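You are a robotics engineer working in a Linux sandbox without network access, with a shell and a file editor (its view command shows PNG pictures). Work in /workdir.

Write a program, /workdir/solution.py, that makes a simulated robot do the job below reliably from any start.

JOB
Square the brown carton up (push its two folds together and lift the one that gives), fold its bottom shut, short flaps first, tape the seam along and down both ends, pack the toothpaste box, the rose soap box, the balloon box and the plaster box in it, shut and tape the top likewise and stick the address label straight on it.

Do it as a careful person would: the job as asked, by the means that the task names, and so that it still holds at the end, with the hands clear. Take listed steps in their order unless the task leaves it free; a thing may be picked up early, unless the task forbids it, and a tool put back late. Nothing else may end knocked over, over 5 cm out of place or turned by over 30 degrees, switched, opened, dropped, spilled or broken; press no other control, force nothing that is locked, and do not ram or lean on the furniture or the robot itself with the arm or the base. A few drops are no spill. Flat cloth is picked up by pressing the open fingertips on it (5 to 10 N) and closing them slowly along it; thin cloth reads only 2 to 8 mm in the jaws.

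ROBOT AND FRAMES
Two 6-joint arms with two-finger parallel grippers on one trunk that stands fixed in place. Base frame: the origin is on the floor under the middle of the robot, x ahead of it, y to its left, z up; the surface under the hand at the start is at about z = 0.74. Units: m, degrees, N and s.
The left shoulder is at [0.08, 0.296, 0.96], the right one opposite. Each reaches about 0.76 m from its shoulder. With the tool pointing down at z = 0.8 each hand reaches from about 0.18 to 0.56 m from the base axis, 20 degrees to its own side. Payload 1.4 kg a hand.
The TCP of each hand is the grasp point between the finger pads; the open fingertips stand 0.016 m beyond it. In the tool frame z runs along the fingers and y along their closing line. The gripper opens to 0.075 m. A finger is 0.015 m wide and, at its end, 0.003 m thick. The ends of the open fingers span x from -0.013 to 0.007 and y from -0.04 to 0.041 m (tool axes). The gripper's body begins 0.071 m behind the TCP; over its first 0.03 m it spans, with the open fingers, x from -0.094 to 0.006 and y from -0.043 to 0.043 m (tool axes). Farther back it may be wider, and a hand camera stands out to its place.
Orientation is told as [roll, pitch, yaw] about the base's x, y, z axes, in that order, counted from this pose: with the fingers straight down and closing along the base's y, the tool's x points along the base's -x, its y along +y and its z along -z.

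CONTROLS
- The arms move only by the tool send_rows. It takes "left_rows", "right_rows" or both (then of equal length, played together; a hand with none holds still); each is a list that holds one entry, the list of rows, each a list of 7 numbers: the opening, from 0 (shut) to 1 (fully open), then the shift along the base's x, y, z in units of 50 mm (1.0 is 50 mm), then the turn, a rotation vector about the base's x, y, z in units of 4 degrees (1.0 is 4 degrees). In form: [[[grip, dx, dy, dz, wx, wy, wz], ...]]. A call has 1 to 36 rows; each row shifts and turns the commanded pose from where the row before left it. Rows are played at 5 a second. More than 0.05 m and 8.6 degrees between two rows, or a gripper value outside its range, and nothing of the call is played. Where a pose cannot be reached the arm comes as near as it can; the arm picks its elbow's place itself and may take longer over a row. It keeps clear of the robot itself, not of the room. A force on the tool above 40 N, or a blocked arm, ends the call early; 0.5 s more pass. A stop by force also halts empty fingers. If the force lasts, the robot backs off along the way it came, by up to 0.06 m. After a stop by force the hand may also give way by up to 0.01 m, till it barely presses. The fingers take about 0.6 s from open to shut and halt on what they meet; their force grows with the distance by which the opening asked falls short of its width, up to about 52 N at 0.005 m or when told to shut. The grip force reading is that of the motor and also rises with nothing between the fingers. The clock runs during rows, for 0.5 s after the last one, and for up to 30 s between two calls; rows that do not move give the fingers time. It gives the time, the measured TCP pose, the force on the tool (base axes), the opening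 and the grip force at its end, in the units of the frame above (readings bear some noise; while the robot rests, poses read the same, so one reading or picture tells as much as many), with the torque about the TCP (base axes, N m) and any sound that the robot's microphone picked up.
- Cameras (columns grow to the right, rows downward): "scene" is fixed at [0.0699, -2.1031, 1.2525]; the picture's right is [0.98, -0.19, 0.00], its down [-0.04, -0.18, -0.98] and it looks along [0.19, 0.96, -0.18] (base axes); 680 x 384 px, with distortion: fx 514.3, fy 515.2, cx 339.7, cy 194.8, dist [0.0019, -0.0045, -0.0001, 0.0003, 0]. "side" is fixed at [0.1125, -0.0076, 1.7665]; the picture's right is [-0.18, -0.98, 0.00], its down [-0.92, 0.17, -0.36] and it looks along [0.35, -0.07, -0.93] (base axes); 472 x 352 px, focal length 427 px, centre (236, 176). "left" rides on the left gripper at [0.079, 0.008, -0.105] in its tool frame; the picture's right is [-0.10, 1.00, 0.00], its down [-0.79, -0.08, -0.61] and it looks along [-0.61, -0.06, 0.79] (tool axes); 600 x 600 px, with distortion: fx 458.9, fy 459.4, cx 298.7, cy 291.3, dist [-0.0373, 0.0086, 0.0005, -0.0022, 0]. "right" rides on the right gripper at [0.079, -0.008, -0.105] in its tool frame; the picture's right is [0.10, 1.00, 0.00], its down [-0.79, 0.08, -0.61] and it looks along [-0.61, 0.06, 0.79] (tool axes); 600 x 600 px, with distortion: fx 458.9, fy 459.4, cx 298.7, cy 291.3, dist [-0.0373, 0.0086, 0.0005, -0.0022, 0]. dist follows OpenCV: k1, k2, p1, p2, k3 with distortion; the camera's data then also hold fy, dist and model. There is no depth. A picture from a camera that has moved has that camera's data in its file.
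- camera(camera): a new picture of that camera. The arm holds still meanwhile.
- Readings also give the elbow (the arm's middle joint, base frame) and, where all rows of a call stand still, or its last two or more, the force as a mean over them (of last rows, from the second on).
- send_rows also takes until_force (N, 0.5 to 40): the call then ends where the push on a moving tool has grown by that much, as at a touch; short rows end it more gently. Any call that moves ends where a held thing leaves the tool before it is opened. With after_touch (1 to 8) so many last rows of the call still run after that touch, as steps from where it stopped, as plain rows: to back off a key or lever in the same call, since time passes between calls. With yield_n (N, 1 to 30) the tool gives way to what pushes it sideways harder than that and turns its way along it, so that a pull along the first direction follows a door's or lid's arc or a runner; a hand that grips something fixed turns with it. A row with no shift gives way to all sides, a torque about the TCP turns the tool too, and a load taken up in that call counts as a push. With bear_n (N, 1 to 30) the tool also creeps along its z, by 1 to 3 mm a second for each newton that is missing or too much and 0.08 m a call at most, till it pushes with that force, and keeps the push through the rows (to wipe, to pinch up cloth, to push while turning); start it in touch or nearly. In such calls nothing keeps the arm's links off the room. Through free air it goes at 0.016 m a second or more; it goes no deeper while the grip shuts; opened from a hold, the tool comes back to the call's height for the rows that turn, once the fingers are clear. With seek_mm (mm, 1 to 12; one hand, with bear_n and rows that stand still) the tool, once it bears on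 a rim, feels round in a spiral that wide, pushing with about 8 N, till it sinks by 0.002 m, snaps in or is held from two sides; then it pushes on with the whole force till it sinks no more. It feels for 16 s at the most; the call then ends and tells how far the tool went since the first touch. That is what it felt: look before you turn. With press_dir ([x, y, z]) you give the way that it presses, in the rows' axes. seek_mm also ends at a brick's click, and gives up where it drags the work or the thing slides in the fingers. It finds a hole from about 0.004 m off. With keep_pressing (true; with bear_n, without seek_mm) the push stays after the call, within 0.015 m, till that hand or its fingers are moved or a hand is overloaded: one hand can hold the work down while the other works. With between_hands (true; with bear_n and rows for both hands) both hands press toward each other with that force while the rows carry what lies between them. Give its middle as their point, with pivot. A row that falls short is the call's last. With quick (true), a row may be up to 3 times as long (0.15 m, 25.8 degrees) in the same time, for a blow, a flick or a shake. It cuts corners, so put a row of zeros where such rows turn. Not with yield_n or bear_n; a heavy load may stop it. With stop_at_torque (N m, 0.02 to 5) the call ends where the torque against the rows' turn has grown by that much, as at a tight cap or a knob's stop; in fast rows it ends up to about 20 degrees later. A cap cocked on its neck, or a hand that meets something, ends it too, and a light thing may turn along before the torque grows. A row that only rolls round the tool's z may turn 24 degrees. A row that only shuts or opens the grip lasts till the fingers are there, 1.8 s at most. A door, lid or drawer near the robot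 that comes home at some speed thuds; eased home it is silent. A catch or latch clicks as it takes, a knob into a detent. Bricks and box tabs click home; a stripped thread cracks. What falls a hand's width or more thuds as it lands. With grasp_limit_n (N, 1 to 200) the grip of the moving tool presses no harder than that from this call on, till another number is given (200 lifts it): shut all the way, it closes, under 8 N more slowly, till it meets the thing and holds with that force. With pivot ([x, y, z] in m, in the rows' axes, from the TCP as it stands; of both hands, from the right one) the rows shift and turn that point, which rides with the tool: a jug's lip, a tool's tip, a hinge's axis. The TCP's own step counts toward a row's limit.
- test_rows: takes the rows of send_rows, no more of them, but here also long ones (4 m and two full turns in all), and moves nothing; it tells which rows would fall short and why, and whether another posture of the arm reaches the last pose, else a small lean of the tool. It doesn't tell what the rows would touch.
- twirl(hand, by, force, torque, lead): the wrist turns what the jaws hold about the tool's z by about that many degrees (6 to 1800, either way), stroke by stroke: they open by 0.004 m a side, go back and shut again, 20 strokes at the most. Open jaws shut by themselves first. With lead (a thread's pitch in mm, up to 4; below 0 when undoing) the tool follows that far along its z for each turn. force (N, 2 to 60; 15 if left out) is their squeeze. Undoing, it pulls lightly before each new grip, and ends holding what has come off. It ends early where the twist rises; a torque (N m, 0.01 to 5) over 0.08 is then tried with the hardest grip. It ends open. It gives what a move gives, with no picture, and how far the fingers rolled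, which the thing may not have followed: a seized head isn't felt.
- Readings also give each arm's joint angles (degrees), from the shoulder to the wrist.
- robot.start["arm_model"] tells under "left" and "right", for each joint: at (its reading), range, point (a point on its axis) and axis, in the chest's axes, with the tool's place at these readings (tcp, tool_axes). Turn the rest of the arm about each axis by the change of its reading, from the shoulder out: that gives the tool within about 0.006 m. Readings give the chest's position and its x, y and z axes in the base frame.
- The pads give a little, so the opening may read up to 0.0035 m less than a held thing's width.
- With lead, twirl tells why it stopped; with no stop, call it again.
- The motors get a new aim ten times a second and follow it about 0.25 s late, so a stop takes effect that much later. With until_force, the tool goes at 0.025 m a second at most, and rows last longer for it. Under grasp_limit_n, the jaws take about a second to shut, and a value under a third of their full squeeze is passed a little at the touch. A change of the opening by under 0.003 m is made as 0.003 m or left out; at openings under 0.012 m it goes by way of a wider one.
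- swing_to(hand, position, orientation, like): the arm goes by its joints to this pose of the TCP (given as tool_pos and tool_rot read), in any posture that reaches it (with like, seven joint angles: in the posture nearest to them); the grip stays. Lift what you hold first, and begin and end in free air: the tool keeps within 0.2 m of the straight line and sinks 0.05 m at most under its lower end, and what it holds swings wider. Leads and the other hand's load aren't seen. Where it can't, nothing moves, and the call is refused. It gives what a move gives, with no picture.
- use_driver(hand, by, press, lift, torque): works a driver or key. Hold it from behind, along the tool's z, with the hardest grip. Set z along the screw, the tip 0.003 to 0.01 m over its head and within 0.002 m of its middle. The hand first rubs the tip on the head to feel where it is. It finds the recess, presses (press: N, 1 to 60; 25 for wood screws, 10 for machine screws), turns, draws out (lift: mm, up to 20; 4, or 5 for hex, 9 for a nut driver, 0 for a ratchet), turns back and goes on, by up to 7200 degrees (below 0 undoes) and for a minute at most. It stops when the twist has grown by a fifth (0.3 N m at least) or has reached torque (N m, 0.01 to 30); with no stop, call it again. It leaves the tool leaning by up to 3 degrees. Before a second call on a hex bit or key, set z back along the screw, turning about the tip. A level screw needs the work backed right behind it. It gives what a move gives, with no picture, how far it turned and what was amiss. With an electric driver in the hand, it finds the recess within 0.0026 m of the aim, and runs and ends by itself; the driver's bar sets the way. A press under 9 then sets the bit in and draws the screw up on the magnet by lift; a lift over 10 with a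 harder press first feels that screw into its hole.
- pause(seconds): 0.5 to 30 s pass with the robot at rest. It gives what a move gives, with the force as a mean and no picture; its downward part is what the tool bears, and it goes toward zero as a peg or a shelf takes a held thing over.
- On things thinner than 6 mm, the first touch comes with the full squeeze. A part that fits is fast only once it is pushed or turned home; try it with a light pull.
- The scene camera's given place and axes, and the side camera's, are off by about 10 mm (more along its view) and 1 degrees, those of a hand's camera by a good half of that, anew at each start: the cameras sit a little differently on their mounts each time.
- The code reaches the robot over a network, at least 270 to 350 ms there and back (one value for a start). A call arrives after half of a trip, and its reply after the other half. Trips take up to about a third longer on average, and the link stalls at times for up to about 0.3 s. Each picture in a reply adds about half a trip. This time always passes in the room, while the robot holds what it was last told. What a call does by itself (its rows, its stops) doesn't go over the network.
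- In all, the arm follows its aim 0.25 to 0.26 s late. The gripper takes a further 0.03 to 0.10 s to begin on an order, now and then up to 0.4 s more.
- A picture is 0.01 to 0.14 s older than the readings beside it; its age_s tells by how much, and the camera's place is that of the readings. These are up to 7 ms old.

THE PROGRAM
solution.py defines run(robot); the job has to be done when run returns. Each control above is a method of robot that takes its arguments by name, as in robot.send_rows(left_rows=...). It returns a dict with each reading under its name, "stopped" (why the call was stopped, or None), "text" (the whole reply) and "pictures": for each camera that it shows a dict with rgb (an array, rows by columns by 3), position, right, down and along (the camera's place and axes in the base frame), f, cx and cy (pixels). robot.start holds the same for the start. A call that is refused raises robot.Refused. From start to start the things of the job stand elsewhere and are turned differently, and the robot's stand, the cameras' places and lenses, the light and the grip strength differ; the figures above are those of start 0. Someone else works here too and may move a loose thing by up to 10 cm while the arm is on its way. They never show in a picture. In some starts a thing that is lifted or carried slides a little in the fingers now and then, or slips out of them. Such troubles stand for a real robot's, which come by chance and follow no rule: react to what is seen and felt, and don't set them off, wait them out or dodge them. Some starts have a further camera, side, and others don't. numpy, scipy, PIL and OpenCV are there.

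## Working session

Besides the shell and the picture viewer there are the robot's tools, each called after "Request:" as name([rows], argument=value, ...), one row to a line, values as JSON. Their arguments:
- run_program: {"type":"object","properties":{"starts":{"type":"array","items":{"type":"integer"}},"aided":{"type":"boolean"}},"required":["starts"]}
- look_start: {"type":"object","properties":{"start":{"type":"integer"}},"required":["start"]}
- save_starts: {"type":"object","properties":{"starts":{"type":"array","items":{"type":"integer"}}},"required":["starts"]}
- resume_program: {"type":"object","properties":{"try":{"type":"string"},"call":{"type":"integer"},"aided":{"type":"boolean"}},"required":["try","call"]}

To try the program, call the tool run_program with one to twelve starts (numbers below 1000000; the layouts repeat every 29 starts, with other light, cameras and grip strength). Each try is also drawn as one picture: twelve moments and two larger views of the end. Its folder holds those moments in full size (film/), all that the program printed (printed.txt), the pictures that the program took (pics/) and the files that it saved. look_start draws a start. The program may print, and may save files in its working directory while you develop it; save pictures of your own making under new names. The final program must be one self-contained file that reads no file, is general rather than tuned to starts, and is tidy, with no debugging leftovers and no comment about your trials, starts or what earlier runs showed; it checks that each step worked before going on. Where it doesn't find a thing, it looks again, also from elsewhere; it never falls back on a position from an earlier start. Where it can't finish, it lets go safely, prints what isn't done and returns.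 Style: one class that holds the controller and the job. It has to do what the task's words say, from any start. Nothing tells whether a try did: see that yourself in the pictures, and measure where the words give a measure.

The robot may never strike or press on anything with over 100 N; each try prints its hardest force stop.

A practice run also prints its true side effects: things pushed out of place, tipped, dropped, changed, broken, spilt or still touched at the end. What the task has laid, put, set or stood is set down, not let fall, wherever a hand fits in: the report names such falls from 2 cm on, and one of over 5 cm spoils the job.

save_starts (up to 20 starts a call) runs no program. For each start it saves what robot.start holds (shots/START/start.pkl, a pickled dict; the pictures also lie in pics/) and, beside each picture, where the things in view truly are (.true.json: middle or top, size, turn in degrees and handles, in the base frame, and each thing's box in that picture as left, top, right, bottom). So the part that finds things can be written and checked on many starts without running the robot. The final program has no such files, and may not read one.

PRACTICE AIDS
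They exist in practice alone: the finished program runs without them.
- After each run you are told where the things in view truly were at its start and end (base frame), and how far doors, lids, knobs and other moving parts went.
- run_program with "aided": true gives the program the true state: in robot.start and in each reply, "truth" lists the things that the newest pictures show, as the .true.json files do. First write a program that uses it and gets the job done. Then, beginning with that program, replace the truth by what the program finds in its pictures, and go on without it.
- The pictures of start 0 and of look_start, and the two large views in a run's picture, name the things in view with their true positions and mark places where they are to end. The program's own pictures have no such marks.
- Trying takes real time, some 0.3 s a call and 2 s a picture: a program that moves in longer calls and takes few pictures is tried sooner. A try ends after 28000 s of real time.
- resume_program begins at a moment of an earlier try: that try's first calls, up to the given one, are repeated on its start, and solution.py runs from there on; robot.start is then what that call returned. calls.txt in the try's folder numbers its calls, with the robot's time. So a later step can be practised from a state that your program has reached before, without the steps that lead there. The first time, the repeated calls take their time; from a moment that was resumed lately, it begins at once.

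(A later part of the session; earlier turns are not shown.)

```bash
cd /workdir && cat src/p2.py
```

```text
class Packer:
    def __init__(self, robot):
        self.robot, self.reading = robot, robot.start
        self.random = np.random.default_rng(0)
        self.errors, self.offsets = np.zeros(34), {h: np.zeros(6) for h in HANDS}
        self.bases, self.mounts = {h: np.eye(4) for h in HANDS}, {h: np.eye(4) for h in HANDS}
        self.held = {h: None for h in HANDS}
        self.opening = {h: min(1.0, self.width(h) / JAW) for h in HANDS}
        self.aim, self.sent, self.lens = {}, {}, {}
        self.places, self.sizes = {}, {name: size for name, (_, size) in BOXES.items()}
        self.carton = SimpleNamespace(lying=True, shear=87.7, upper=np.zeros(4), lower=np.zeros(4))
        self.table = SimpleNamespace(near=0.15, far=0.8, right=-0.75, left=0.75)
        self.furniture = [block(pose((0, 0, 0.8)), (0.3, 0.8, 0.18)), block(pose((0, 0, 1.2)), (0.16, 0.12, 0.8))]
        self.gun_home = self.parking = self.squaring = self.bench = self.landing = self.packing = self.finishing = None
        self.packed, self.labelled = {}, False
        for h in HANDS:
            self.rebase(h)

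    # ---------------------------------------------------------------- kinematics

    def joints(self, h, T):
        """The joint angles for a tool pose; the elbow's is less than 14 where the pose is too far away."""
        T = inverse(self.bases[h]) @ T
        side, x, z = HANDS[h], T[:3, 0], T[:3, 2]
        wrist = T[:3, 3] - 0.1664 * z - 0.044 * x - SHOULDERS[h]
        out = level(bearing(wrist))
        pitch = wrap(bearing((z[2], z @ out)) - 90) + 90
        r, up = wrist @ out - 0.02 - 0.074 * sin(pitch), wrist[2] - 0.074 * cos(pitch)
        bend = np.degrees(np.arccos(np.clip((r * r + up * up - 0.264 ** 2 - 0.2522 ** 2) / (2 * 0.264 * 0.2522), -1, 1)))
        shoulder = bearing((up, r)) - bearing((0.264 + 0.2522 * cos(bend), 0.2522 * sin(bend)))
        x0 = cos(pitch) * out - sin(pitch) * Z
        return np.array([-side * bearing(out), shoulder, bend + 13.76, pitch - shoulder - bend - 13.76,
                         90 + side * np.degrees(np.arcsin(np.clip(z @ cross(Z, out), -1, 1))),
                         -side * bearing((x @ x0, z @ cross(x0, x)))])

    @staticmethod
    def nominal(h, q):
        """Tool pose, points on the six joint axes and those axes, for joint angles q, as the robot reckons them."""
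        side, out = HANDS[h], level(-HANDS[h] * q[0])
        across, link = cross(Z, out), lambda a: sin(a) * out + cos(a) * Z
        shoulder = SHOULDERS[h] + 0.02 * out
        elbow = shoulder + 0.264 * link(q[1])
        forearm = elbow + 0.2522 * link(q[1] + q[2] - 13.76)
        ahead, x0 = link(q[1] + q[2] + q[3]), link(q[1] + q[2] + q[3] + 90)
        wrist = forearm + 0.074 * ahead
        z = sin(q[4]) * ahead - side * cos(q[4]) * across
        x = cos(q[5]) * x0 - side * sin(q[5]) * cross(z, x0)
        return (pose(wrist + 0.1664 * z + 0.044 * x, np.column_stack([x, cross(z, x), z])),
                np.array([SHOULDERS[h], shoulder, elbow, forearm, wrist, wrist]),
                np.array([-side * Z, across, across, across, -side * x0, -side * z]))

    def chain(self, h, q):
        """The same for the arm as it is truly mounted."""
        (T, points, axes), B = self.nominal(h, q), self.bases[h]
        return B @ T, apply(B, points), axes @ B[:3, :3].T

    def limits(self, h):
        low, high = JOINT_RANGE.T + self.offsets[h]
        return np.maximum(low, (-999, -999, 26, -999, -999, -999)), high

    def margin(self, h, *poses):
        """The least distance of any joint from its limits in these poses; negative where one is out of reach."""
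        (low, high), q = self.limits(h), np.array([self.joints(h, T) for T in poses])
        return min((q - low).min(), (high - q).min())

    def reachable(self, h, T):
        """The joint angles for T, or for the nearest pose that the arm can take; the place counts most."""
        q, (low, high) = self.joints(h, T), self.limits(h)
        if min((q - low).min(), (high - q).min()) >= 1.5:
            return q

        def miss(angles):
            shift, spin = step(self.chain(h, angles)[0], T)
            return np.r_[1500 * shift, spin]
        return least_squares(miss, np.clip(q, low + 1.6, high - 1.6), bounds=(low + 1.5, high - 1.5), max_nfev=25).x

    def weights(self, h, q):
        """The torques that the arm's own weight and that of its load put on the joints."""
        T, points, axes = self.chain(h, q)
        torque = lambda at, weight: cross(axes, at - points)[:, 2] * -weight
        own = torque(apply(T, (-0.035, 0, -0.11)), 7.8)
        for k, weight in ((1, 14.7), (2, 9.8), (3, 3.9)):
            own += torque((points[k] + points[k + 1]) / 2, weight) * (np.arange(6) <= k)
        held = self.held[h]
        return own, torque(apply(T @ held.pose, (0.02, 0, 0)), held.weight) if held else np.zeros(6)

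    def motors(self, h):
        return np.delete(self.reading[h + '_joint angles'], 2)

    def tool(self, h):
        """Where the tool truly is: the motors' readings, corrected for their offsets and for the sag of the links."""
        q = self.motors(h) + self.offsets[h]
        return self.chain(h, q + LINK_SAG * sum(self.weights(h, q)))[0]

    def command(self, h, T):
        """The pose to ask of the robot for the tool to come to rest at T."""
        q = self.reachable(h, T)
        own, load = self.weights(h, q)
        q = q - self.offsets[h] - LINK_SAG * (own + load) - np.degrees(load / MOTOR_STIFFNESS)
        return self.nominal(h, np.clip(q, *(JOINT_RANGE + (0.5, -0.5)).T))[0]

    def pushing(self, h, K, T, force=(0, 0, 0), at=TIP * Z):
        """The aim under which the soft arm rests at T while it pushes with this force, both given in the frame K."""
        q = self.reachable(h, K @ T)
        T, points, axes = self.chain(h, q)
        torques = cross(axes, apply(T, at) - points) @ K[:3, :3] @ force
        return self.chain(h, q + np.degrees(torques / MOTOR_STIFFNESS))[0]

    def body(self, h, q, opening=None):
        """Balls (x, y, z, radius) that fill the fingers (the first ten), the hand, the arm and the camera (the last five)."""
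        finger = FINGER_BALLS + (0, JAW / 2 * (self.opening[h] if opening is None else opening), 0, 0)
        T, (_, shoulder, elbow, forearm, wrist, _), axes = self.chain(h, q)
        knee = elbow + 0.06 * cross(unit(forearm - elbow), axes[1])
        return np.vstack([moved(T, np.stack([finger, finger * (1, -1, 1, 1)], 1).reshape(-1, 4)), moved(T, PALM_BALLS),
                          balls_at([wrist + 0.06 * HANDS[h] * axes[4], forearm, elbow], (0.036, 0.04, 0.048)),
                          balls_at(np.linspace(knee, forearm, 7)[1:-1], 0.032),
                          balls_at(np.linspace(shoulder, elbow, 6)[1:-1], 0.042), moved(T, CAMERA_BALLS)])

    def bulk(self, h, q=None, opening=None):
        """The balls of an arm and of what it holds, by default as it stands."""
        q = self.joints(h, self.tool(h)) if q is None else q
        balls, held = self.body(h, q, opening), self.held[h]
        return np.vstack([balls, moved(self.chain(h, q)[0] @ held.pose, held.balls)]) if held else balls

    @staticmethod
    def elbow_room(h, balls):
        """How much nearer a hand may come to its own upper arm and shoulder."""
        arm = np.vstack([balls[30:34], balls_at([SHOULDERS[h], SHOULDERS[h] - 0.05 * Z], 0.05)])
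        return gap(np.vstack([balls[:23], balls[34:]]), arm) - 0.018

    # ---------------------------------------------------------------- motion

    @staticmethod
    def other(h):
        return 'left' if h == 'right' else 'right'

    def fingertip(self, h):
        return apply(self.tool(h), TIP * Z)

    def force(self, h):
        return np.array(self.reading[h + '_force'])

    def width(self, h):
        return self.reading[h + '_gripper_width']

    def rebase(self, h):
        """Takes the place where a free hand has come to rest for its aim."""
        self.aim[h] = self.tool(h)
        self.sent[h] = self.command(h, self.aim[h])

    def play(self, paths, **options):
        """Sends lists of (aim, opening), one list a hand. Returns False where they end at a touch that was asked for."""
        sent, rows = {h: self.sent[h] for h in paths}, []
        for goals in zip(*paths.values()):
            ends = {h: self.command(h, T) for h, (T, _) in zip(paths, goals)}
            steps = {h: step(sent[h], ends[h]) for h in paths}
            n = int(max(max(length(shift) / 0.049, length(spin) / 8.5) for shift, spin in steps.values())) + 1
            rows += n * [{h: [float(v) for v in (opening, *(steps[h][0] / n / 0.05), *(steps[h][1] / n / 4))]
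                          for h, (_, opening) in zip(paths, goals)}]
            sent = ends
        for first in range(0, len(rows), 36):
            self.reading = self.robot.send_rows(**{h + '_rows': [[row[h] for row in rows[first:first + 36]]] for h in paths},
                                                **options)
            stopped = self.reading['stopped']
            if stopped or 'out of reach' in self.reading['text']:
                for h in HANDS if stopped else paths:
                    self.aim[h], self.sent[h] = self.tool(h), self.nominal(h, self.motors(h))[0]
                self.opening.update({h: rows[first][h][0] for h in paths})
                if stopped and 'as much as was asked' in stopped:
                    return False
                raise RuntimeError(stopped or 'an arm cannot get there')
        for h, path in paths.items():
            (self.aim[h], self.opening[h]), self.sent[h] = path[-1], sent[h]
        return True

    def move(self, left=None, right=None, speed=0.03, spin=7, **options):
        """Moves along straight lines, by at most `speed` and `spin` a row.

        A hand's goal is a pose, a (pose, opening), or a list of such, which the hands pass together.
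        """
        goals = {h: g if isinstance(g, list) else [g] for h, g in zip(HANDS, (left, right)) if g is not None}
        paths = {h: [(self.aim[h], self.opening[h])] for h in goals}
        for i in range(max(map(len, goals.values()))):
            leg = {}
            for h, way in goals.items():
                goal, (start, opening) = way[min(i, len(way) - 1)], paths[h][-1]
                leg[h] = (start, *goal) if isinstance(goal, tuple) else (start, goal, opening)
            n = int(max(length(d) / limit for A, B, _ in leg.values() for d, limit in zip(step(A, B), (speed, spin))) + 0.999) or 1
            for h, (A, B, opening) in leg.items():
                paths[h] += [(blend(A, B, k / n), opening) for k in range(1, n + 1)]
        return self.play({h: path[1:] for h, path in paths.items()}, **options)

    def go(self, h, goal, **options):
        return self.move(**{h: goal}, **options)

    def wait(self, seconds):
        self.reading = self.robot.pause(seconds=seconds)

    def set_jaws(self, h, opening, **options):
        self.play({h: [(self.aim[h], opening)] * 2}, **options)

    def grip(self, h, width, force):
        """Shuts the jaws. Returns whether there is something of about this width between them."""
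        self.set_jaws(h, 0, grasp_limit_n=force)
        return max(0.45 * width, 0.85 * width - 0.003) < self.width(h) < max(1.05 * width + 0.004, 0.015)

    def feel(self, h, T, force):
        """Moves toward T till something stops the hand. Returns how far from T that is."""
        for _ in range(5):
            before = self.fingertip(h)
            if self.go(h, T, speed=0.004, until_force=force) or length(self.fingertip(h) - before) < 0.002:
                break
        return length(step(self.tool(h), T)[0])

    def roominess(self, h, blocks, opening=None):
        """A function of an arm's joint angles: how far it then is from the blocks and from the other arm."""
        others = self.bulk(self.other(h))

        def room(q):
            balls = self.bulk(h, q, opening)
            return min(clearance(balls, blocks), gap(balls, others) - 0.035, (balls[:, 2] - balls[:, 3]).min() - TABLE,
                       2 * self.elbow_room(h, balls))
        return room

    def route(self, h, start, goal, room):
        """Joint angles that lead from start to goal through free air, or None."""
        ends, (low, high) = [(q, room(q) - 0.002) for q in (start, goal)], self.limits(h)
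        span = lambda a, b: length((a - b) * (1, 1, 0.8, 0.5, 0.5, 0.25))
        free = lambda q: room(q) >= min(0.025, *(had + 0.001 * span(q, end) for end, had in ends))
        clear = lambda a, b: all(map(free, self.random.permutation(np.linspace(a, b, int(span(a, b) / 2) + 3)[1:-1])))
        if clear(start, goal):
            return [start, goal]
        trees, found = ([[start]], [[goal]]), []
        for attempt in range(900):
            q = start + (goal - start) * self.random.uniform(-0.1, 1.1) + self.random.normal(0, 8 + attempt / 12, 6)
            q = np.clip(q, low + 4, high - 4)
            if free(q):
                ways = [next((way + [q] for way in sorted(tree, key=lambda way: span(way[-1], q))[:3] if clear(way[-1], q)), None)
                        for tree in trees]
                if all(ways):
                    found.append(ways[0] + ways[1][-2::-1])
                for tree, way in zip(trees, ways):
                    tree += [way] if way else []
            if found and attempt + 20 * len(found) > 70:
                return min(found, key=lambda way: sum(map(span, way, way[1:])))

    def travel(self, h, T, opening=None, blocks=None):
        """Takes a hand to a pose round whatever is in its way."""
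        opening = self.opening[h] if opening is None else opening
        blocks = self.obstacles() if blocks is None else blocks
        start, goal = self.reachable(h, self.aim[h]), self.reachable(h, T)
        way = self.route(h, start, goal, self.roominess(h, blocks, max(opening, self.opening[h])))
        if way is None:
            raise RuntimeError(f'no free way for the {h} hand')
        path, pace = [], 0.7 if self.held[h] else 1
        for a, b in zip(way, way[1:]):
            poses = [self.chain(h, q)[0] for q in np.linspace(a, b, 11)]
            n = max(length(d) / limit for A, B in zip(poses, poses[1:]) for d, limit in zip(step(A, B), (0.0044, 0.8)))
            path += [(self.chain(h, q)[0], opening) for q in [*np.linspace(a, b, int(n / pace) + 2)[1:], b]]
        self.play({h: path})

    def retire(self, *hands):
        for h in hands:
            if not close_to(self.aim[h], self.chain(h, REST)[0], 0.02, 5):
                self.travel(h, self.chain(h, REST)[0])

    def bring(self, **goals):
        """Takes hands to their (pose, opening) while neither is at work; one that has no goal, or is in the way, retires first."""
        for h, (T, opening) in goals.items():
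            if len(goals) == 1 or gap(self.bulk(h, self.reachable(h, T), opening), self.bulk(self.other(h))) < 0.05:
                self.retire(self.other(h))
        for h, (T, opening) in goals.items():
            self.travel(h, T, opening)

    def ease(self, h, poses, blocks, opening=None):
        """How well an arm can take these poses: its least room, or its joints' least margin at a millimetre a degree."""
        least = self.margin(h, *poses) / 1000
        for T in poses:
            if least > -0.03:
                balls = self.body(h, self.joints(h, T), opening)
                least = min(least, clearance(balls, blocks), (balls[4:, 2] - balls[4:, 3]).min() - TABLE, self.elbow_room(h, balls))
        return least
```

```bash
cd /workdir && cat src/p3.py src/p4.py
```

```text
    # ---------------------------------------------------------------- the things

    def carton_frame(self, T=None, form=None):
        """The frame in the middle of the carton's walls."""
        T, form = self.places['carton'] if T is None else T, form or self.carton
        if form.lying:
            return T @ pose((0.0035 + 0.085 * cos(form.shear)) * Z) @ turn(Y, -90)
        return T @ pose((0.0525 if form.lower.any() else 0.136) * Z)

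    def parts(self, name, T=None, form=None):
        """The (colour, blocks) of a thing that stands on the table at T."""
        T, form = self.places[name] if T is None else T, form or self.carton
        if name == 'carton':
            parts = {'brown': carton_blocks(self.carton_frame(T, form), form.shear, form.upper, form.lower)}
        elif name == 'label':
            parts = {'white': [block(T, LABEL, FEEDER_TOP * Z)], 'black': [block(T, (0.118, 0.12, 0.074), (0.0265, 0, 0.037))]}
        elif name == 'tape gun':
            parts = {'orange': disc(T, 0.0533, 0.051, ROLL),
                     'blue': [block(T, (0.128, 0.019, 0.03), HANDLE)] + disc(T, 0.0367, 0.002, ROLL + 0.0245 * Z)}
        else:
            parts = {BOXES[name][0]: [block(T, self.sizes[name], self.sizes[name][2] / 2 * Z)]}
        return [(colour, np.array(blocks)) for colour, blocks in parts.items()]

    def solid(self, name, T=None, form=None):
        """All blocks of a thing, with the gun's nose, whose colours are of no use."""
        T = self.places[name] if T is None else T
        nose = [block(T @ pose((0.112, -0.024, 0.029)) @ turn(Z, -38), (0.1, 0.036, 0.056))] if name == 'tape gun' else []
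        return np.array([B for _, blocks in self.parts(name, T, form) for B in blocks] + nose)

    def obstacles(self, *skipped):
        return np.concatenate([self.furniture] + [self.solid(name) for name in self.places if name not in skipped])

    # ---------------------------------------------------------------- seeing

    def snap(self, h):
        """A new picture from a hand's camera."""
        view = develop(self.robot.camera(camera=h)['pictures'][h])
        read = pose(self.reading[h + '_tool_pos'],
                    Rotation.from_euler('xyz', self.reading[h + '_tool_rot'], degrees=True).as_matrix() * (-1, 1, -1))
        if h not in self.lens:
            self.lens[h] = SimpleNamespace(mount=inverse(read) @ view.camera, f=view.f, centre=view.centre, dist=view.dist)
        view.hand, view.tool = h, self.tool(h)
        view.angles = self.joints(h, view.tool) - self.offsets[h]
        view.camera = view.tool @ self.lens[h].mount @ self.mounts[h]
        balls = np.vstack([self.body(k, self.joints(k, self.tool(k)))[:-5 if k == h else None] for k in HANDS])
        arms = covered(view, np.array([block(pose(ball[:3], view.tool[:3, :3]), 3 * [2 * ball[3] + 0.008]) for ball in balls]))
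        view.masks.update(robot=view.masks['dark'] & arms, black=view.masks['dark'] & ~arms)
        return view

    def search(self, views, name, form, places):
        """That of the places (x, y, yaw) at which the views show a thing best."""
        x, y, c, s, scores = places[:, :1], places[:, 1:2], cos(places[:, 2:]), sin(places[:, 2:]), []
        for colour, blocks in self.parts(name, pose(TABLE * Z), form):
            a, b, z = self.random.permutation(spots(blocks, 0.04, 0.8))[:60 if name == 'carton' else 24].T
            chunks = np.array_split(np.stack([x + c * a - s * b, y + s * a + c * b, z + 0 * x], -1), len(places) // 9000 + 1)
            scores.append(sum(np.concatenate([evidence(view, colour, chunk).mean(1) for chunk in chunks]) for view in views))
        return places[np.argmax(np.min(scores, 0) + 0.3 * np.sum(scores, 0))]

    def guess(self, views, name, near=None, form=None):
        """The rough place of a thing: anywhere on the table, or near a place."""
        if near is None:
            table, yaws = self.table, {'carton': range(-60, 61, 15), 'label': range(-75, 76, 25), 'tape gun': range(0, 360, 20)}
            places = grid(np.arange(table.near, table.far, 0.02), np.arange(table.right, table.left, 0.02),
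                          yaws.get(name, range(-90, 90, 30)))
        else:
            shifts = np.arange(-0.12, 0.121, 0.015)
            places = (*near[:2, 3], bearing(near[:, 0])) + grid(shifts, shifts, range(-30, 31, 10))
        shifts = np.arange(-0.016, 0.017, 0.004)
        places = self.search(views, name, form, places) + grid(shifts, shifts, range(-18, 19, 3))
        return on_table(*self.search(views, name, form, places))

    def calibrate(self, views, names, radii):
        """Fits the offsets of the joints, the mounts of arms and cameras and the places of things to the views."""
        def unpack(x):
            arms, things = list(zip(HANDS, x[:34].reshape(2, 17))), zip(names, x[34:].reshape(-1, 3))
            return ({h: a[:6] for h, a in arms}, {h: pose(a[6:9], spun(a[9:12])) for h, a in arms},
                    {h: pose(a[12:15]) @ turn(X, a[15], SHOULDERS[h]) @ turn(Y, a[16], SHOULDERS[h]) for h, a in arms},
                    {name: self.places[name] @ pose((*t[:2], 0)) @ turn(Z, t[2]) for name, t in things})

        def model(x):
            offsets, mounts, bases, places = unpack(x)
            return ([bases[v.hand] @ self.nominal(v.hand, v.angles + offsets[v.hand])[0] @ self.lens[v.hand].mount @ mounts[v.hand]
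                     for v in views], [(colour, places[name] @ blocks) for name in names for colour, blocks in shapes[name]])
        shapes = {name: self.parts(name, np.eye(4)) for name in names}
        x, doubt, agreeing = fit(views, model, 2 * ARM_ERRORS + len(names) * [0.05, 0.05, 15], radii, self.errors)
        for view, camera in zip(views, model(x)[0]):
            view.camera = camera
        self.errors, (self.offsets, self.mounts, self.bases, places) = x[:34], unpack(x)
        self.places.update(places)
        return doubt, agreeing

    def likeness(self, views, name, T=None, form=None):
        """How well a thing explains the views: the share of the spots in and around its outline that are as they should be."""
        shape, colours = self.solid(name, T, form), [colour for colour, _ in self.parts(name, T, form)]
        others, right, wrong = swollen(self.obstacles(name)[2:], 0.01), 0, 0
        top = np.array([block(on_table(self.table.near + 0.35, -0.1, 0), (0.7, 1.2, 0.001))])
        for view in views:
            meets = lambda blocks, rays=RAYS: hidden(rays, inverse(view.camera) @ blocks)
            rays = RAYS[meets(swollen(shape, 0.04))]
            if len(rays):
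                shows = lambda colour: sample(view.masks[colour], project(view, rays)[None])[0] > 0.5
                own = np.any([shows(colour) for colour in colours], 0)
                right += (own & meets(shape, rays)).sum()
                wrong += (shows('green') & meets(shape, rays)).sum()
                wrong += (own & meets(top, rays) & ~meets(np.concatenate([swollen(shape, 0.002), others]), rays)).sum()
        return (right + 3) / (right + wrong + 3)

    def refine(self, views, name, T, form):
        """Fits a thing near T to the views. Returns how many matches agree (none unless it is sure), its place and its form."""
        def unpack(x):
            shaped = changed(form, shear=form.shear + x[3], upper=form.upper + x[4:]) if len(x) > 3 else form
            return T @ pose((*x[:2], 0)) @ turn(Z, x[2]), shaped
        cameras, spread = np.array([view.camera for view in views]), [0.02, 0.02, 10]
        if name == 'carton' and form.shear < 80:
            spread += [8] + 4 * [0.1 if form.upper.min() > 80 else 8]
        x, doubt, agreeing = fit(views, lambda x: (cameras, self.parts(name, *unpack(x))), spread, (24, 16, 10, 6, 4, 3))
        share = self.likeness(views, name, *unpack(x))
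        self.note(name, unpack(x)[0], doubt, agreeing, share)
        sure = agreeing >= 15 and doubt[:2].max() < 0.002 and doubt[2] < 2.5 and share > (0.94 if name == 'carton' else 0.7)
        return agreeing * sure, *unpack(x)

    def note(self, *a):
        pass

    def in_sight(self, h, q, points, others):
        """The share of the points that a hand's camera shows at joint angles q, past the balls of the arms."""
        lens = self.lens[h]
        camera = self.chain(h, q)[0] @ lens.mount
        balls = moved(inverse(camera), np.vstack([self.bulk(h, q, 1 if not self.held[h] else None), others]))
        balls = balls[balls[:, 2] > 0.03]
        rays = apply(inverse(camera), points)
        along = np.clip(rays @ balls[:, :3].T / length(rays)[:, None] ** 2, 0, 1)
        free = (length(along[..., None] * rays[:, None] - balls[:, :3]) > 1.1 * balls[:, 3]).all(1)
        return (free & (np.abs(project(lens, rays) - lens.centre) < 0.95 * lens.centre).all(1)).mean()

    def look(self, h, points, earlier=(), slope=(35, 85), toward=(0, 360)):
        """Takes a hand to where it sees the points, from another side than the earlier views, and takes a picture."""
        middle, size = points.mean(0), length(points - points.mean(0)).max()
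        points, now, others = self.random.permutation(points)[:40], self.joints(h, self.aim[h]), self.bulk(self.other(h))
        room, ranked = self.roominess(h, self.obstacles(), 1), []
        for _ in range(4000):
            around, down, roll, nod, far = self.random.uniform(*zip(toward, slope, (0, 360), (0, 22), (0.17 + size, 0.3 + 1.4 * size)))
            sight = cos(down) * level(around) - sin(down) * Z
            T = aimed(middle - far * sight, sight, x=level(roll)) @ turn(X, -nod) @ inverse(self.lens[h].mount)
            if self.margin(h, T) > 6 and room(q := self.joints(h, T)) > 0.03:
                alike = max([0] + [sight @ unit(middle - view.camera[:3, 3]) - 0.6 for view in earlier])
                ranked.append((self.in_sight(h, q, points, others) - alike - 0.5 * far - 0.001 * length(q - now), T))
                if len(ranked) == 60:
                    break
        if ranked:
            self.travel(h, max(ranked, key=lambda entry: entry[0])[1], None if self.held[h] else 1)
        return self.snap(h)

    def find(self, name, *hands, least=1):
        """Looks for a thing, first where it was, then from other sides and all over the table."""
        views = []
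        for attempt in range(6):
            h, last = hands[attempt % len(hands)], self.places.get(name)
            if last is not None and attempt < least + 2:
                views.append(self.look(h, spots(self.solid(name), 0.04, 1 + 0.5 * (attempt >= least)), views))
            else:
                x, y = self.random.uniform((0.35, 0.1), (0.55, 0.45)) * (1, HANDS[h])
                views.append(self.look(h, spots([block(on_table(x, y, 0), (0.3, 0.3, 0.01))], 0.06), views))
            forms = [self.carton] + (self.other_forms() if name == 'carton' and attempt >= least else [])
            if len(views) >= least and any(self.spot(views, name, last is None or attempt >= least + 2, form) for form in forms):
                return self.places[name]
        raise RuntimeError(f'the {name} is not to be seen')

    def spot(self, views, name, anywhere=False, form=None):
        """Whether the views show a thing surely, near its last place or anywhere; notes where."""
        form = form or self.carton
        if name in BOXES and 'tape gun' in self.places:
            views = [without(view, self.solid('tape gun')) for view in views]
        found = (0,) if anywhere else self.refine(views, name, self.places[name], form)
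        if not found[0] or name in BOXES:
            T = self.guess(views, name, None if anywhere else self.places[name], form)
            found = max([found] + [self.refine(views, name, T @ turn(Z, a), form) for a in range(0, 180 if name in BOXES else 1, 45)],
                        key=lambda entry: entry[0])
        if found[0]:
            _, T, self.carton = found
            self.places[name] = T @ turn(Z, 180 * (name in BOXES and T[:, 0] @ self.places.get(name, T)[:, 0] < 0))
        return found[0] > 0

    def other_forms(self):
        """What else may have become of the carton."""
        form = self.carton
        if not form.lower.any() and form.upper.max() < 25:
            return [changed(form, lying=lying, shear=shear, upper=np.zeros(4))
                    for lying, shear in ((True, 0), (False, 0), (True, 87.7), (True, 25), (True, 45), (True, 65))]
        return [changed(form, upper=np.array([far, short, near, short], float))
                for short in (85, 60, 0) for far, near in ((53, 53), (0, 0), (30, 0), (25, 25), (90, 90))]

    def still_there(self, views, name):
        """Whether the views agree with the place where a thing was last found."""
        share, expected, form = self.likeness(views, name), self.places[name], self.carton
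        agreeing, T, _ = self.refine(views, name, expected, form)
        self.note('confirm', name, share, agreeing, step(expected, T))
        return close_to(expected, T, 0.012, 6) if agreeing else share > (0.9 if name == 'carton' else 0.7)

    def confirm(self, name, *hands):
        """Makes sure, from where the hands stand, that a thing has not been moved since it was found."""
        if not self.still_there([self.snap(h) for h in hands], name):
            raise RuntimeError(f'the {name} has been moved')

    def gauge(self, h, view, shape):
        """Finds how a thing with these (colour, blocks) sits in a hand."""
        held, tool = self.held[h], self.tool(h)
        seated = lambda x: pose(x[:3], spun(x[3:])) @ held.pose
        x, doubt, agreeing = fit([view], lambda x: (view.camera[None], [(colour, tool @ seated(x) @ blocks) for colour, blocks in shape]),
                                 (0.008, 0.003, 0.006, 1.5, 5, 1.5), (40, 20, 10, 5, 3))
        self.note('gauge', x, doubt, agreeing)
        if agreeing >= 15:
            held.pose = seated(x)

    def chart(self, views):
        """Finds the table's edges and what stands along its back."""
        xs, ys = np.arange(0.12, 1.0, 0.01), np.arange(-0.9, 0.9, 0.01)
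        grid = np.stack(np.broadcast_arrays(xs[:, None], ys, TABLE), -1)
        seen = lambda colour: sum(sample(v.masks[colour], project(v, apply(inverse(v.camera), grid))) for v in views)
        green, white = seen('green'), seen('white')
        top = cv2.morphologyEx(np.uint8((green > 0.9) & (green > 0.5 * white)), cv2.MORPH_OPEN, np.ones((5, 5)))
        rows, columns = np.nonzero(top.sum(1) > 15)[0], np.nonzero(top.sum(0) > 12)[0]
        if not len(rows) or not len(columns):
            raise RuntimeError('the table is not to be seen')
        standing = cv2.morphologyEx(np.uint8((white > 0.9) & (green < 0.5)), cv2.MORPH_OPEN, np.ones((3, 3)))
        feet = []
        for band in np.array_split(np.arange(columns[0], columns[-1]), 13):
            behind = [x for x, row in zip(xs, standing[:, band]) if row.any() and x > xs[rows[0]] + 0.3]
            if 'label' in self.places and np.abs(ys[band] - self.places['label'][1, 3]).min() < 0.1:
                behind = [x for x in behind if x > self.places['label'][0, 3] + 0.1]
            feet.append((min(behind + [0.95]), ys[band].mean(), 0.01 * len(band) + 0.01))
        self.table = SimpleNamespace(near=xs[rows[0]], far=min(0.8, max(x for x, _, _ in feet)), right=ys[columns[0]], left=ys[columns[-1]])
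        return [block(pose((x, y, TABLE)) @ turn(Y, 15), (0.2, width, 0.29), (0.1, 0, 0.145)) for x, y, width in feet]

    def survey(self):
        """Overlooks the table, learns the errors of arms and cameras from that, and finds all things."""
        unknown = np.array(self.furniture + [block(on_table(0.5, 0, 0), (0.8, 1.8, 0.1), 0.05 * Z),
                                             block(on_table(0.6, 0, 0) @ turn(Y, 20), (0.3, 1.0, 0.3), (0.15, 0, 0.15))])
        views, hands = [], sorted(HANDS, key=lambda h: HANDS[h] * self.aim[h][1, 3])
        for q, h in itertools.product(SURVEY, hands):
            self.travel(h, self.chain(h, np.array(q, float))[0], 1, unknown)
            views.append(self.snap(h))
        self.places['carton'] = self.guess(views, 'carton')
        self.calibrate(views, ['carton'], (60, 40, 25, 15, 8))
        self.chart(views)
        self.places.update({name: self.guess(views, name) for name in ('tape gun', 'label')})
        self.calibrate(views, list(self.places), (20, 12, 8))
        names = ['tape gun', 'label', *BOXES]
        for name in names:
            if not self.spot(views, name, anywhere=True):
                self.places.pop(name, None)
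        doubt, agreeing = self.calibrate(views, list(self.places), (6, 4, 3))
        self.note('calibration', doubt, agreeing)
        if agreeing < 300:
            raise RuntimeError('the flat carton is not to be seen')
        self.furniture += self.chart(views)
        for h in HANDS:
            self.rebase(h)
        for name in names:
            if name not in self.places:
                self.find(name, *sorted(HANDS, reverse=name in ('tape gun', 'plaster box')))
        self.views = views


    # ---------------------------------------------------------------- taking and putting

    def take(self, name, plan, width, force, weight):
        """Grips a thing and lifts it. plan() gives the hand, its pose in the thing's frame and its opening."""
        for _ in range(6):
            h, H, opening = plan()
            expected = self.places[name]
            self.bring(**{h: (raised(expected @ H, 0.06), opening)})
            view = self.snap(h)
            if not (self.spot([view], name) if name in BOXES else self.still_there([view], name)):
                self.find(name, h, self.other(h))
            elif close_to(expected, self.places[name], 0.012, 8):
                T, balls = self.places[name] @ H, balls_at(spots(self.solid(name, np.eye(4)), 0.03, 0.9), 0.004)
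                self.go(h, raised(T, 0.04))
                if self.feel(h, T, 10) < 0.008 and self.grip(h, width, force):
                    self.held[h] = SimpleNamespace(name=name, pose=inverse(self.tool(h)) @ self.places.pop(name),
                                                   width=self.width(h), weight=weight, balls=balls, origin=T @ inverse(H))
                    self.go(h, raised(T, 0.06), speed=0.015)
                    self.check_hold(h)
                    return h
                self.set_jaws(h, opening)
                self.go(h, raised(T, 0.06))
        raise RuntimeError(f'the {name} cannot be gripped')

    def holds(self, h):
        return self.held[h] is not None and self.width(h) > 0.6 * self.held[h].width

    def check_hold(self, h):
        if not self.holds(h):
            raise RuntimeError(f'the {self.held[h].name} has slipped out')

    def put(self, h, T, above=0.06, into=None):
        """Sets what a hand holds down at T, coming straight from above, and lets go of it."""
        held = self.held[h]
        goal = T @ inverse(held.pose)
        self.bring(**{h: (raised(goal, above), 0)})
        self.check_hold(h)
        if into:
            self.confirm(into, h)
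        way = [raised(goal, z) for z in np.linspace(above, 0.02, 5)]
        self.go(h, way[1:], speed=0.015)
        trim = pose(step(self.tool(h), raised(goal, 0.02))[0] * (0.7, 0.7, 1))
        self.feel(h, trim @ raised(goal, -0.002), 5)
        self.places[held.name], self.held[h] = T, None
        self.set_jaws(h, min(1.0, (held.width + 0.011) / JAW))
        self.go(h, way[::-1], speed=0.02)

    def box_grips(self, name):
        """Poses of a hand across a box's width, in the box's frame, upright ones first."""
        tip = max(0.007, self.sizes[name][2] - 0.019) * Z
        return [turn(Z, way) @ pose(tip + off * X) @ turn(Y, lean) @ tip_at((0, 0, 0), -Z, x=X)
                for lean in sorted(range(-30, 46, 5), key=abs) for off in (0, -0.018, 0.018) for way in (0, 180)]

    def box_opening(self, name):
        return min(1.0, (self.sizes[name][1] + 0.022) / JAW)

    def pick_ease(self, h, name, H, opening, T=None):
        T = (self.places[name] if T is None else T) @ H
        return self.ease(h, [T, raised(T, 0.05)], self.obstacles(name), opening)

    def take_box(self, name, plan):
        return self.take(name, plan, self.sizes[name][1], 9, 0.5)

    @staticmethod
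    def gun_grip(kind):
        """The hand on the gun's handle: for 'carrying' with its camera behind, for 'taping' turned the other way round."""
        tip = (-0.052, HANDLE[1], 0.006)
        return tip_at(tip, -Z, x=X) if kind == 'taping' else tip_at(tip, sin(30) * X - cos(30) * Z, x=-X)

    def take_gun(self, kind):
        """Takes the gun; where it lies the wrong way round for that grip, it is first turned with the other one."""
        ease = {k: self.pick_ease('right', 'tape gun', self.gun_grip(k), 0.65) for k in ('carrying', 'taping')}
        best = max(ease, key=ease.get)
        if ease[kind] < 0.001 and best != kind:
            self.take_gun(best)
            self.put('right', self.parking)
        self.find('tape gun', 'right', 'left')
        self.take('tape gun', lambda: ('right', self.gun_grip(kind), 0.65), 0.022, 200, 4.7)

    # ---------------------------------------------------------------- making room

    def choose_places(self):
        """Chooses where the carton is to lie for squaring, to stand for taping and to stand for packing."""
        near, fixed = self.table.near, self.obstacles('carton', 'tape gun', *BOXES)
        self.gun_home, self.bench = self.places['tape gun'], on_table(max(0.46, near + 0.11), -0.11, 10)
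        self.packing = on_table(max(0.4, near + 0.075), -0.03, 0)

        def for_squaring(T):
            hands = self.squaring_hands(T)
            return min(0.02, clearance(balls_at(spots(self.solid('carton', T), 0.05), 0), fixed),
                       *(self.ease(h, poses, fixed, 0) for h, poses in hands.items())) - 0.05 * abs(T[0, 3] - 0.45) - 0.02 * abs(T[1, 3] + 0.05)
        self.squaring = max((on_table(x, y, 0) for x, y in grid(max(0.41, near + 0.09) + np.arange(0, 0.05, 0.02),
                                                                np.arange(-0.15, 0, 0.02))), key=for_squaring)
        self.landing = max((self.packing @ on_table(*place) @ pose(-TABLE * Z) for place in
                            grid((0, 0.02, 0.04), (0, -0.03, -0.06), (0, 5, 10, 15, 20))),
                           key=lambda T: min(0.015, *(self.ease(h, poses, fixed, 1) for h, poses in self.landing_hands(T).items()))
                           - 0.0001 * bearing(T[:, 0]) - 0.02 * length(T[:3, 3] - self.packing[:3, 3]))
        shut = SimpleNamespace(lying=False, shear=0, upper=np.full(4, 90), lower=np.full(4, 90))
        gun = np.vstack([balls_at(spots(self.solid('tape gun'), 0.03), 0),
                         self.body('right', self.reachable('right', self.gun_home @ self.gun_grip('carrying')), 0.65)])
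        self.finishing = max((pose((x, y, 0)) @ self.bench for y, x in grid((0, 0.04, 0.08, 0.12), (0, -0.03))),
                             key=lambda T: min(0.035, clearance(gun, self.parts('carton', T, shut)[0][1])))

    def reserved(self):
        """Balls that fill the room which the carton and the hands will need close to the table."""
        flat = [blend(self.places['carton'], self.squaring, k) for k in (0, 0.5, 1)]
        floors = [block(T, (0.27, 0.41, 0.002)) for T in flat] + [block(self.squaring, (0.27, 0.26, 0.002), -0.05 * Y)]
        floors += [block(T, (0.2, 0.27, 0.002)) for T in (self.bench, self.packing, self.landing, self.finishing)]
        arms = [self.body(h, self.reachable(h, T), 0.9 * (k == 1 and h == 'left'))
                for k, hands in enumerate((self.squaring_hands(self.squaring), self.landing_hands(self.landing)))
                for h, poses in hands.items() for T in poses]
        balls = np.vstack([balls_at(spots(floors, 0.03) + 0.01 * Z, 0), *arms])
        return balls[balls[:, 2] - balls[:, 3] < TABLE + 0.09]

    def support(self, points):
        """How far the points stay from the table's edges."""
        table = self.table
        return min((points[:, 0] - table.near).min(), (points[:, 1] - table.right).min(), (table.left - points[:, 1]).min())

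    def free_places(self, name, places, balls, blocks):
        """The places for a thing, with the room that it has there, best first."""
        shape = self.solid(name, np.eye(4))
        points = spots(shape, 0.04)
        feet = points[points[:, 0] > -0.01] if name == 'tape gun' else 0.8 * points
        for T in (on_table(*place) for place in places):
            room = self.support(apply(T, feet)) + 0.005
            if room > 0 and (room := min(room, clearance(balls, T @ shape))) > 0:
                yield min(room, clearance(balls_at(apply(T, points), 0), blocks)), T

    def make_room(self):
        """Moves the gun and any box that is in the way of the work aside."""
        if self.bench is None:
            self.choose_places()
        reserved, fixed = self.reserved(), self.obstacles('carton', 'tape gun', *BOXES)
        grips = [self.gun_grip(kind) for kind in ('carrying', 'taping')]
        places = [place for place in grid(np.arange(0.3, 0.66, 0.02), np.arange(-0.62, -0.3, 0.02), range(40, 111, 10))
                  if self.margin('right', *(raised(on_table(*place) @ H, z) for H in grips for z in (0, 0.05))) > 3]
        rated = [(min(room, 0.03, 1.5 * self.ease('right', [T @ H for H in grips], fixed, 0.65)), T)
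                 for room, T in self.free_places('tape gun', places, reserved, fixed)]
        if not rated:
            raise RuntimeError('there is no room to lay the tape gun aside')
        self.parking = max(rated, key=lambda entry: entry[0])[1]
        hands = [self.body('right', self.reachable('right', T), 0.65) for T in (self.parking @ grips[0], self.parking @ grips[1])]
        reserved = np.vstack([reserved, *hands, balls_at(spots(self.solid('tape gun', self.parking), 0.03), 0.005)])
        for name in BOXES:
            if clearance(reserved, self.solid(name)) < 0.01:
                self.stow(name, reserved)
        if not close_to(self.places['tape gun'], self.parking, 0.02, 8):
            self.take_gun('carrying')
            self.put('right', self.parking)

    def stow(self, name, reserved):
        """Sets a box down outside the reserved room, where it is easily taken again."""
        chosen = SimpleNamespace()

        def plan():
            start, opening, others = self.places[name], self.box_opening(name), self.obstacles(name)
            h = 'right' if name == 'plaster box' else 'left'
            grips = sorted(self.box_grips(name), key=lambda H: -min(0.008, self.pick_ease(h, name, H, opening)))[:6]
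            places = grid(np.arange(0.25, 0.7, 0.025), HANDS[h] * np.arange(0.1, 0.65, 0.025), range(0, 180, 30))
            options = sorted(((min(room, 0.03) - 0.02 * length(T[:3, 3] - start[:3, 3]), T)
                              for room, T in self.free_places(name, places, reserved, others) if room > 0.008), key=lambda e: -e[0])
            rated = [(min(0.012, self.ease(h, [T @ H, raised(T @ H, 0.05)], others, opening)) + 0.3 * room - 0.0003 * rank, H, T)
                     for room, P in options[:200] for T in (P, P @ turn(Z, 180)) for rank, H in enumerate(grips)]
            if not rated:
                raise RuntimeError(f'there is no room to set the {name} aside')
            _, H, chosen.place = max(rated, key=lambda entry: entry[0])
            return h, H, opening
        self.put(self.take_box(name, plan), chosen.place)
```

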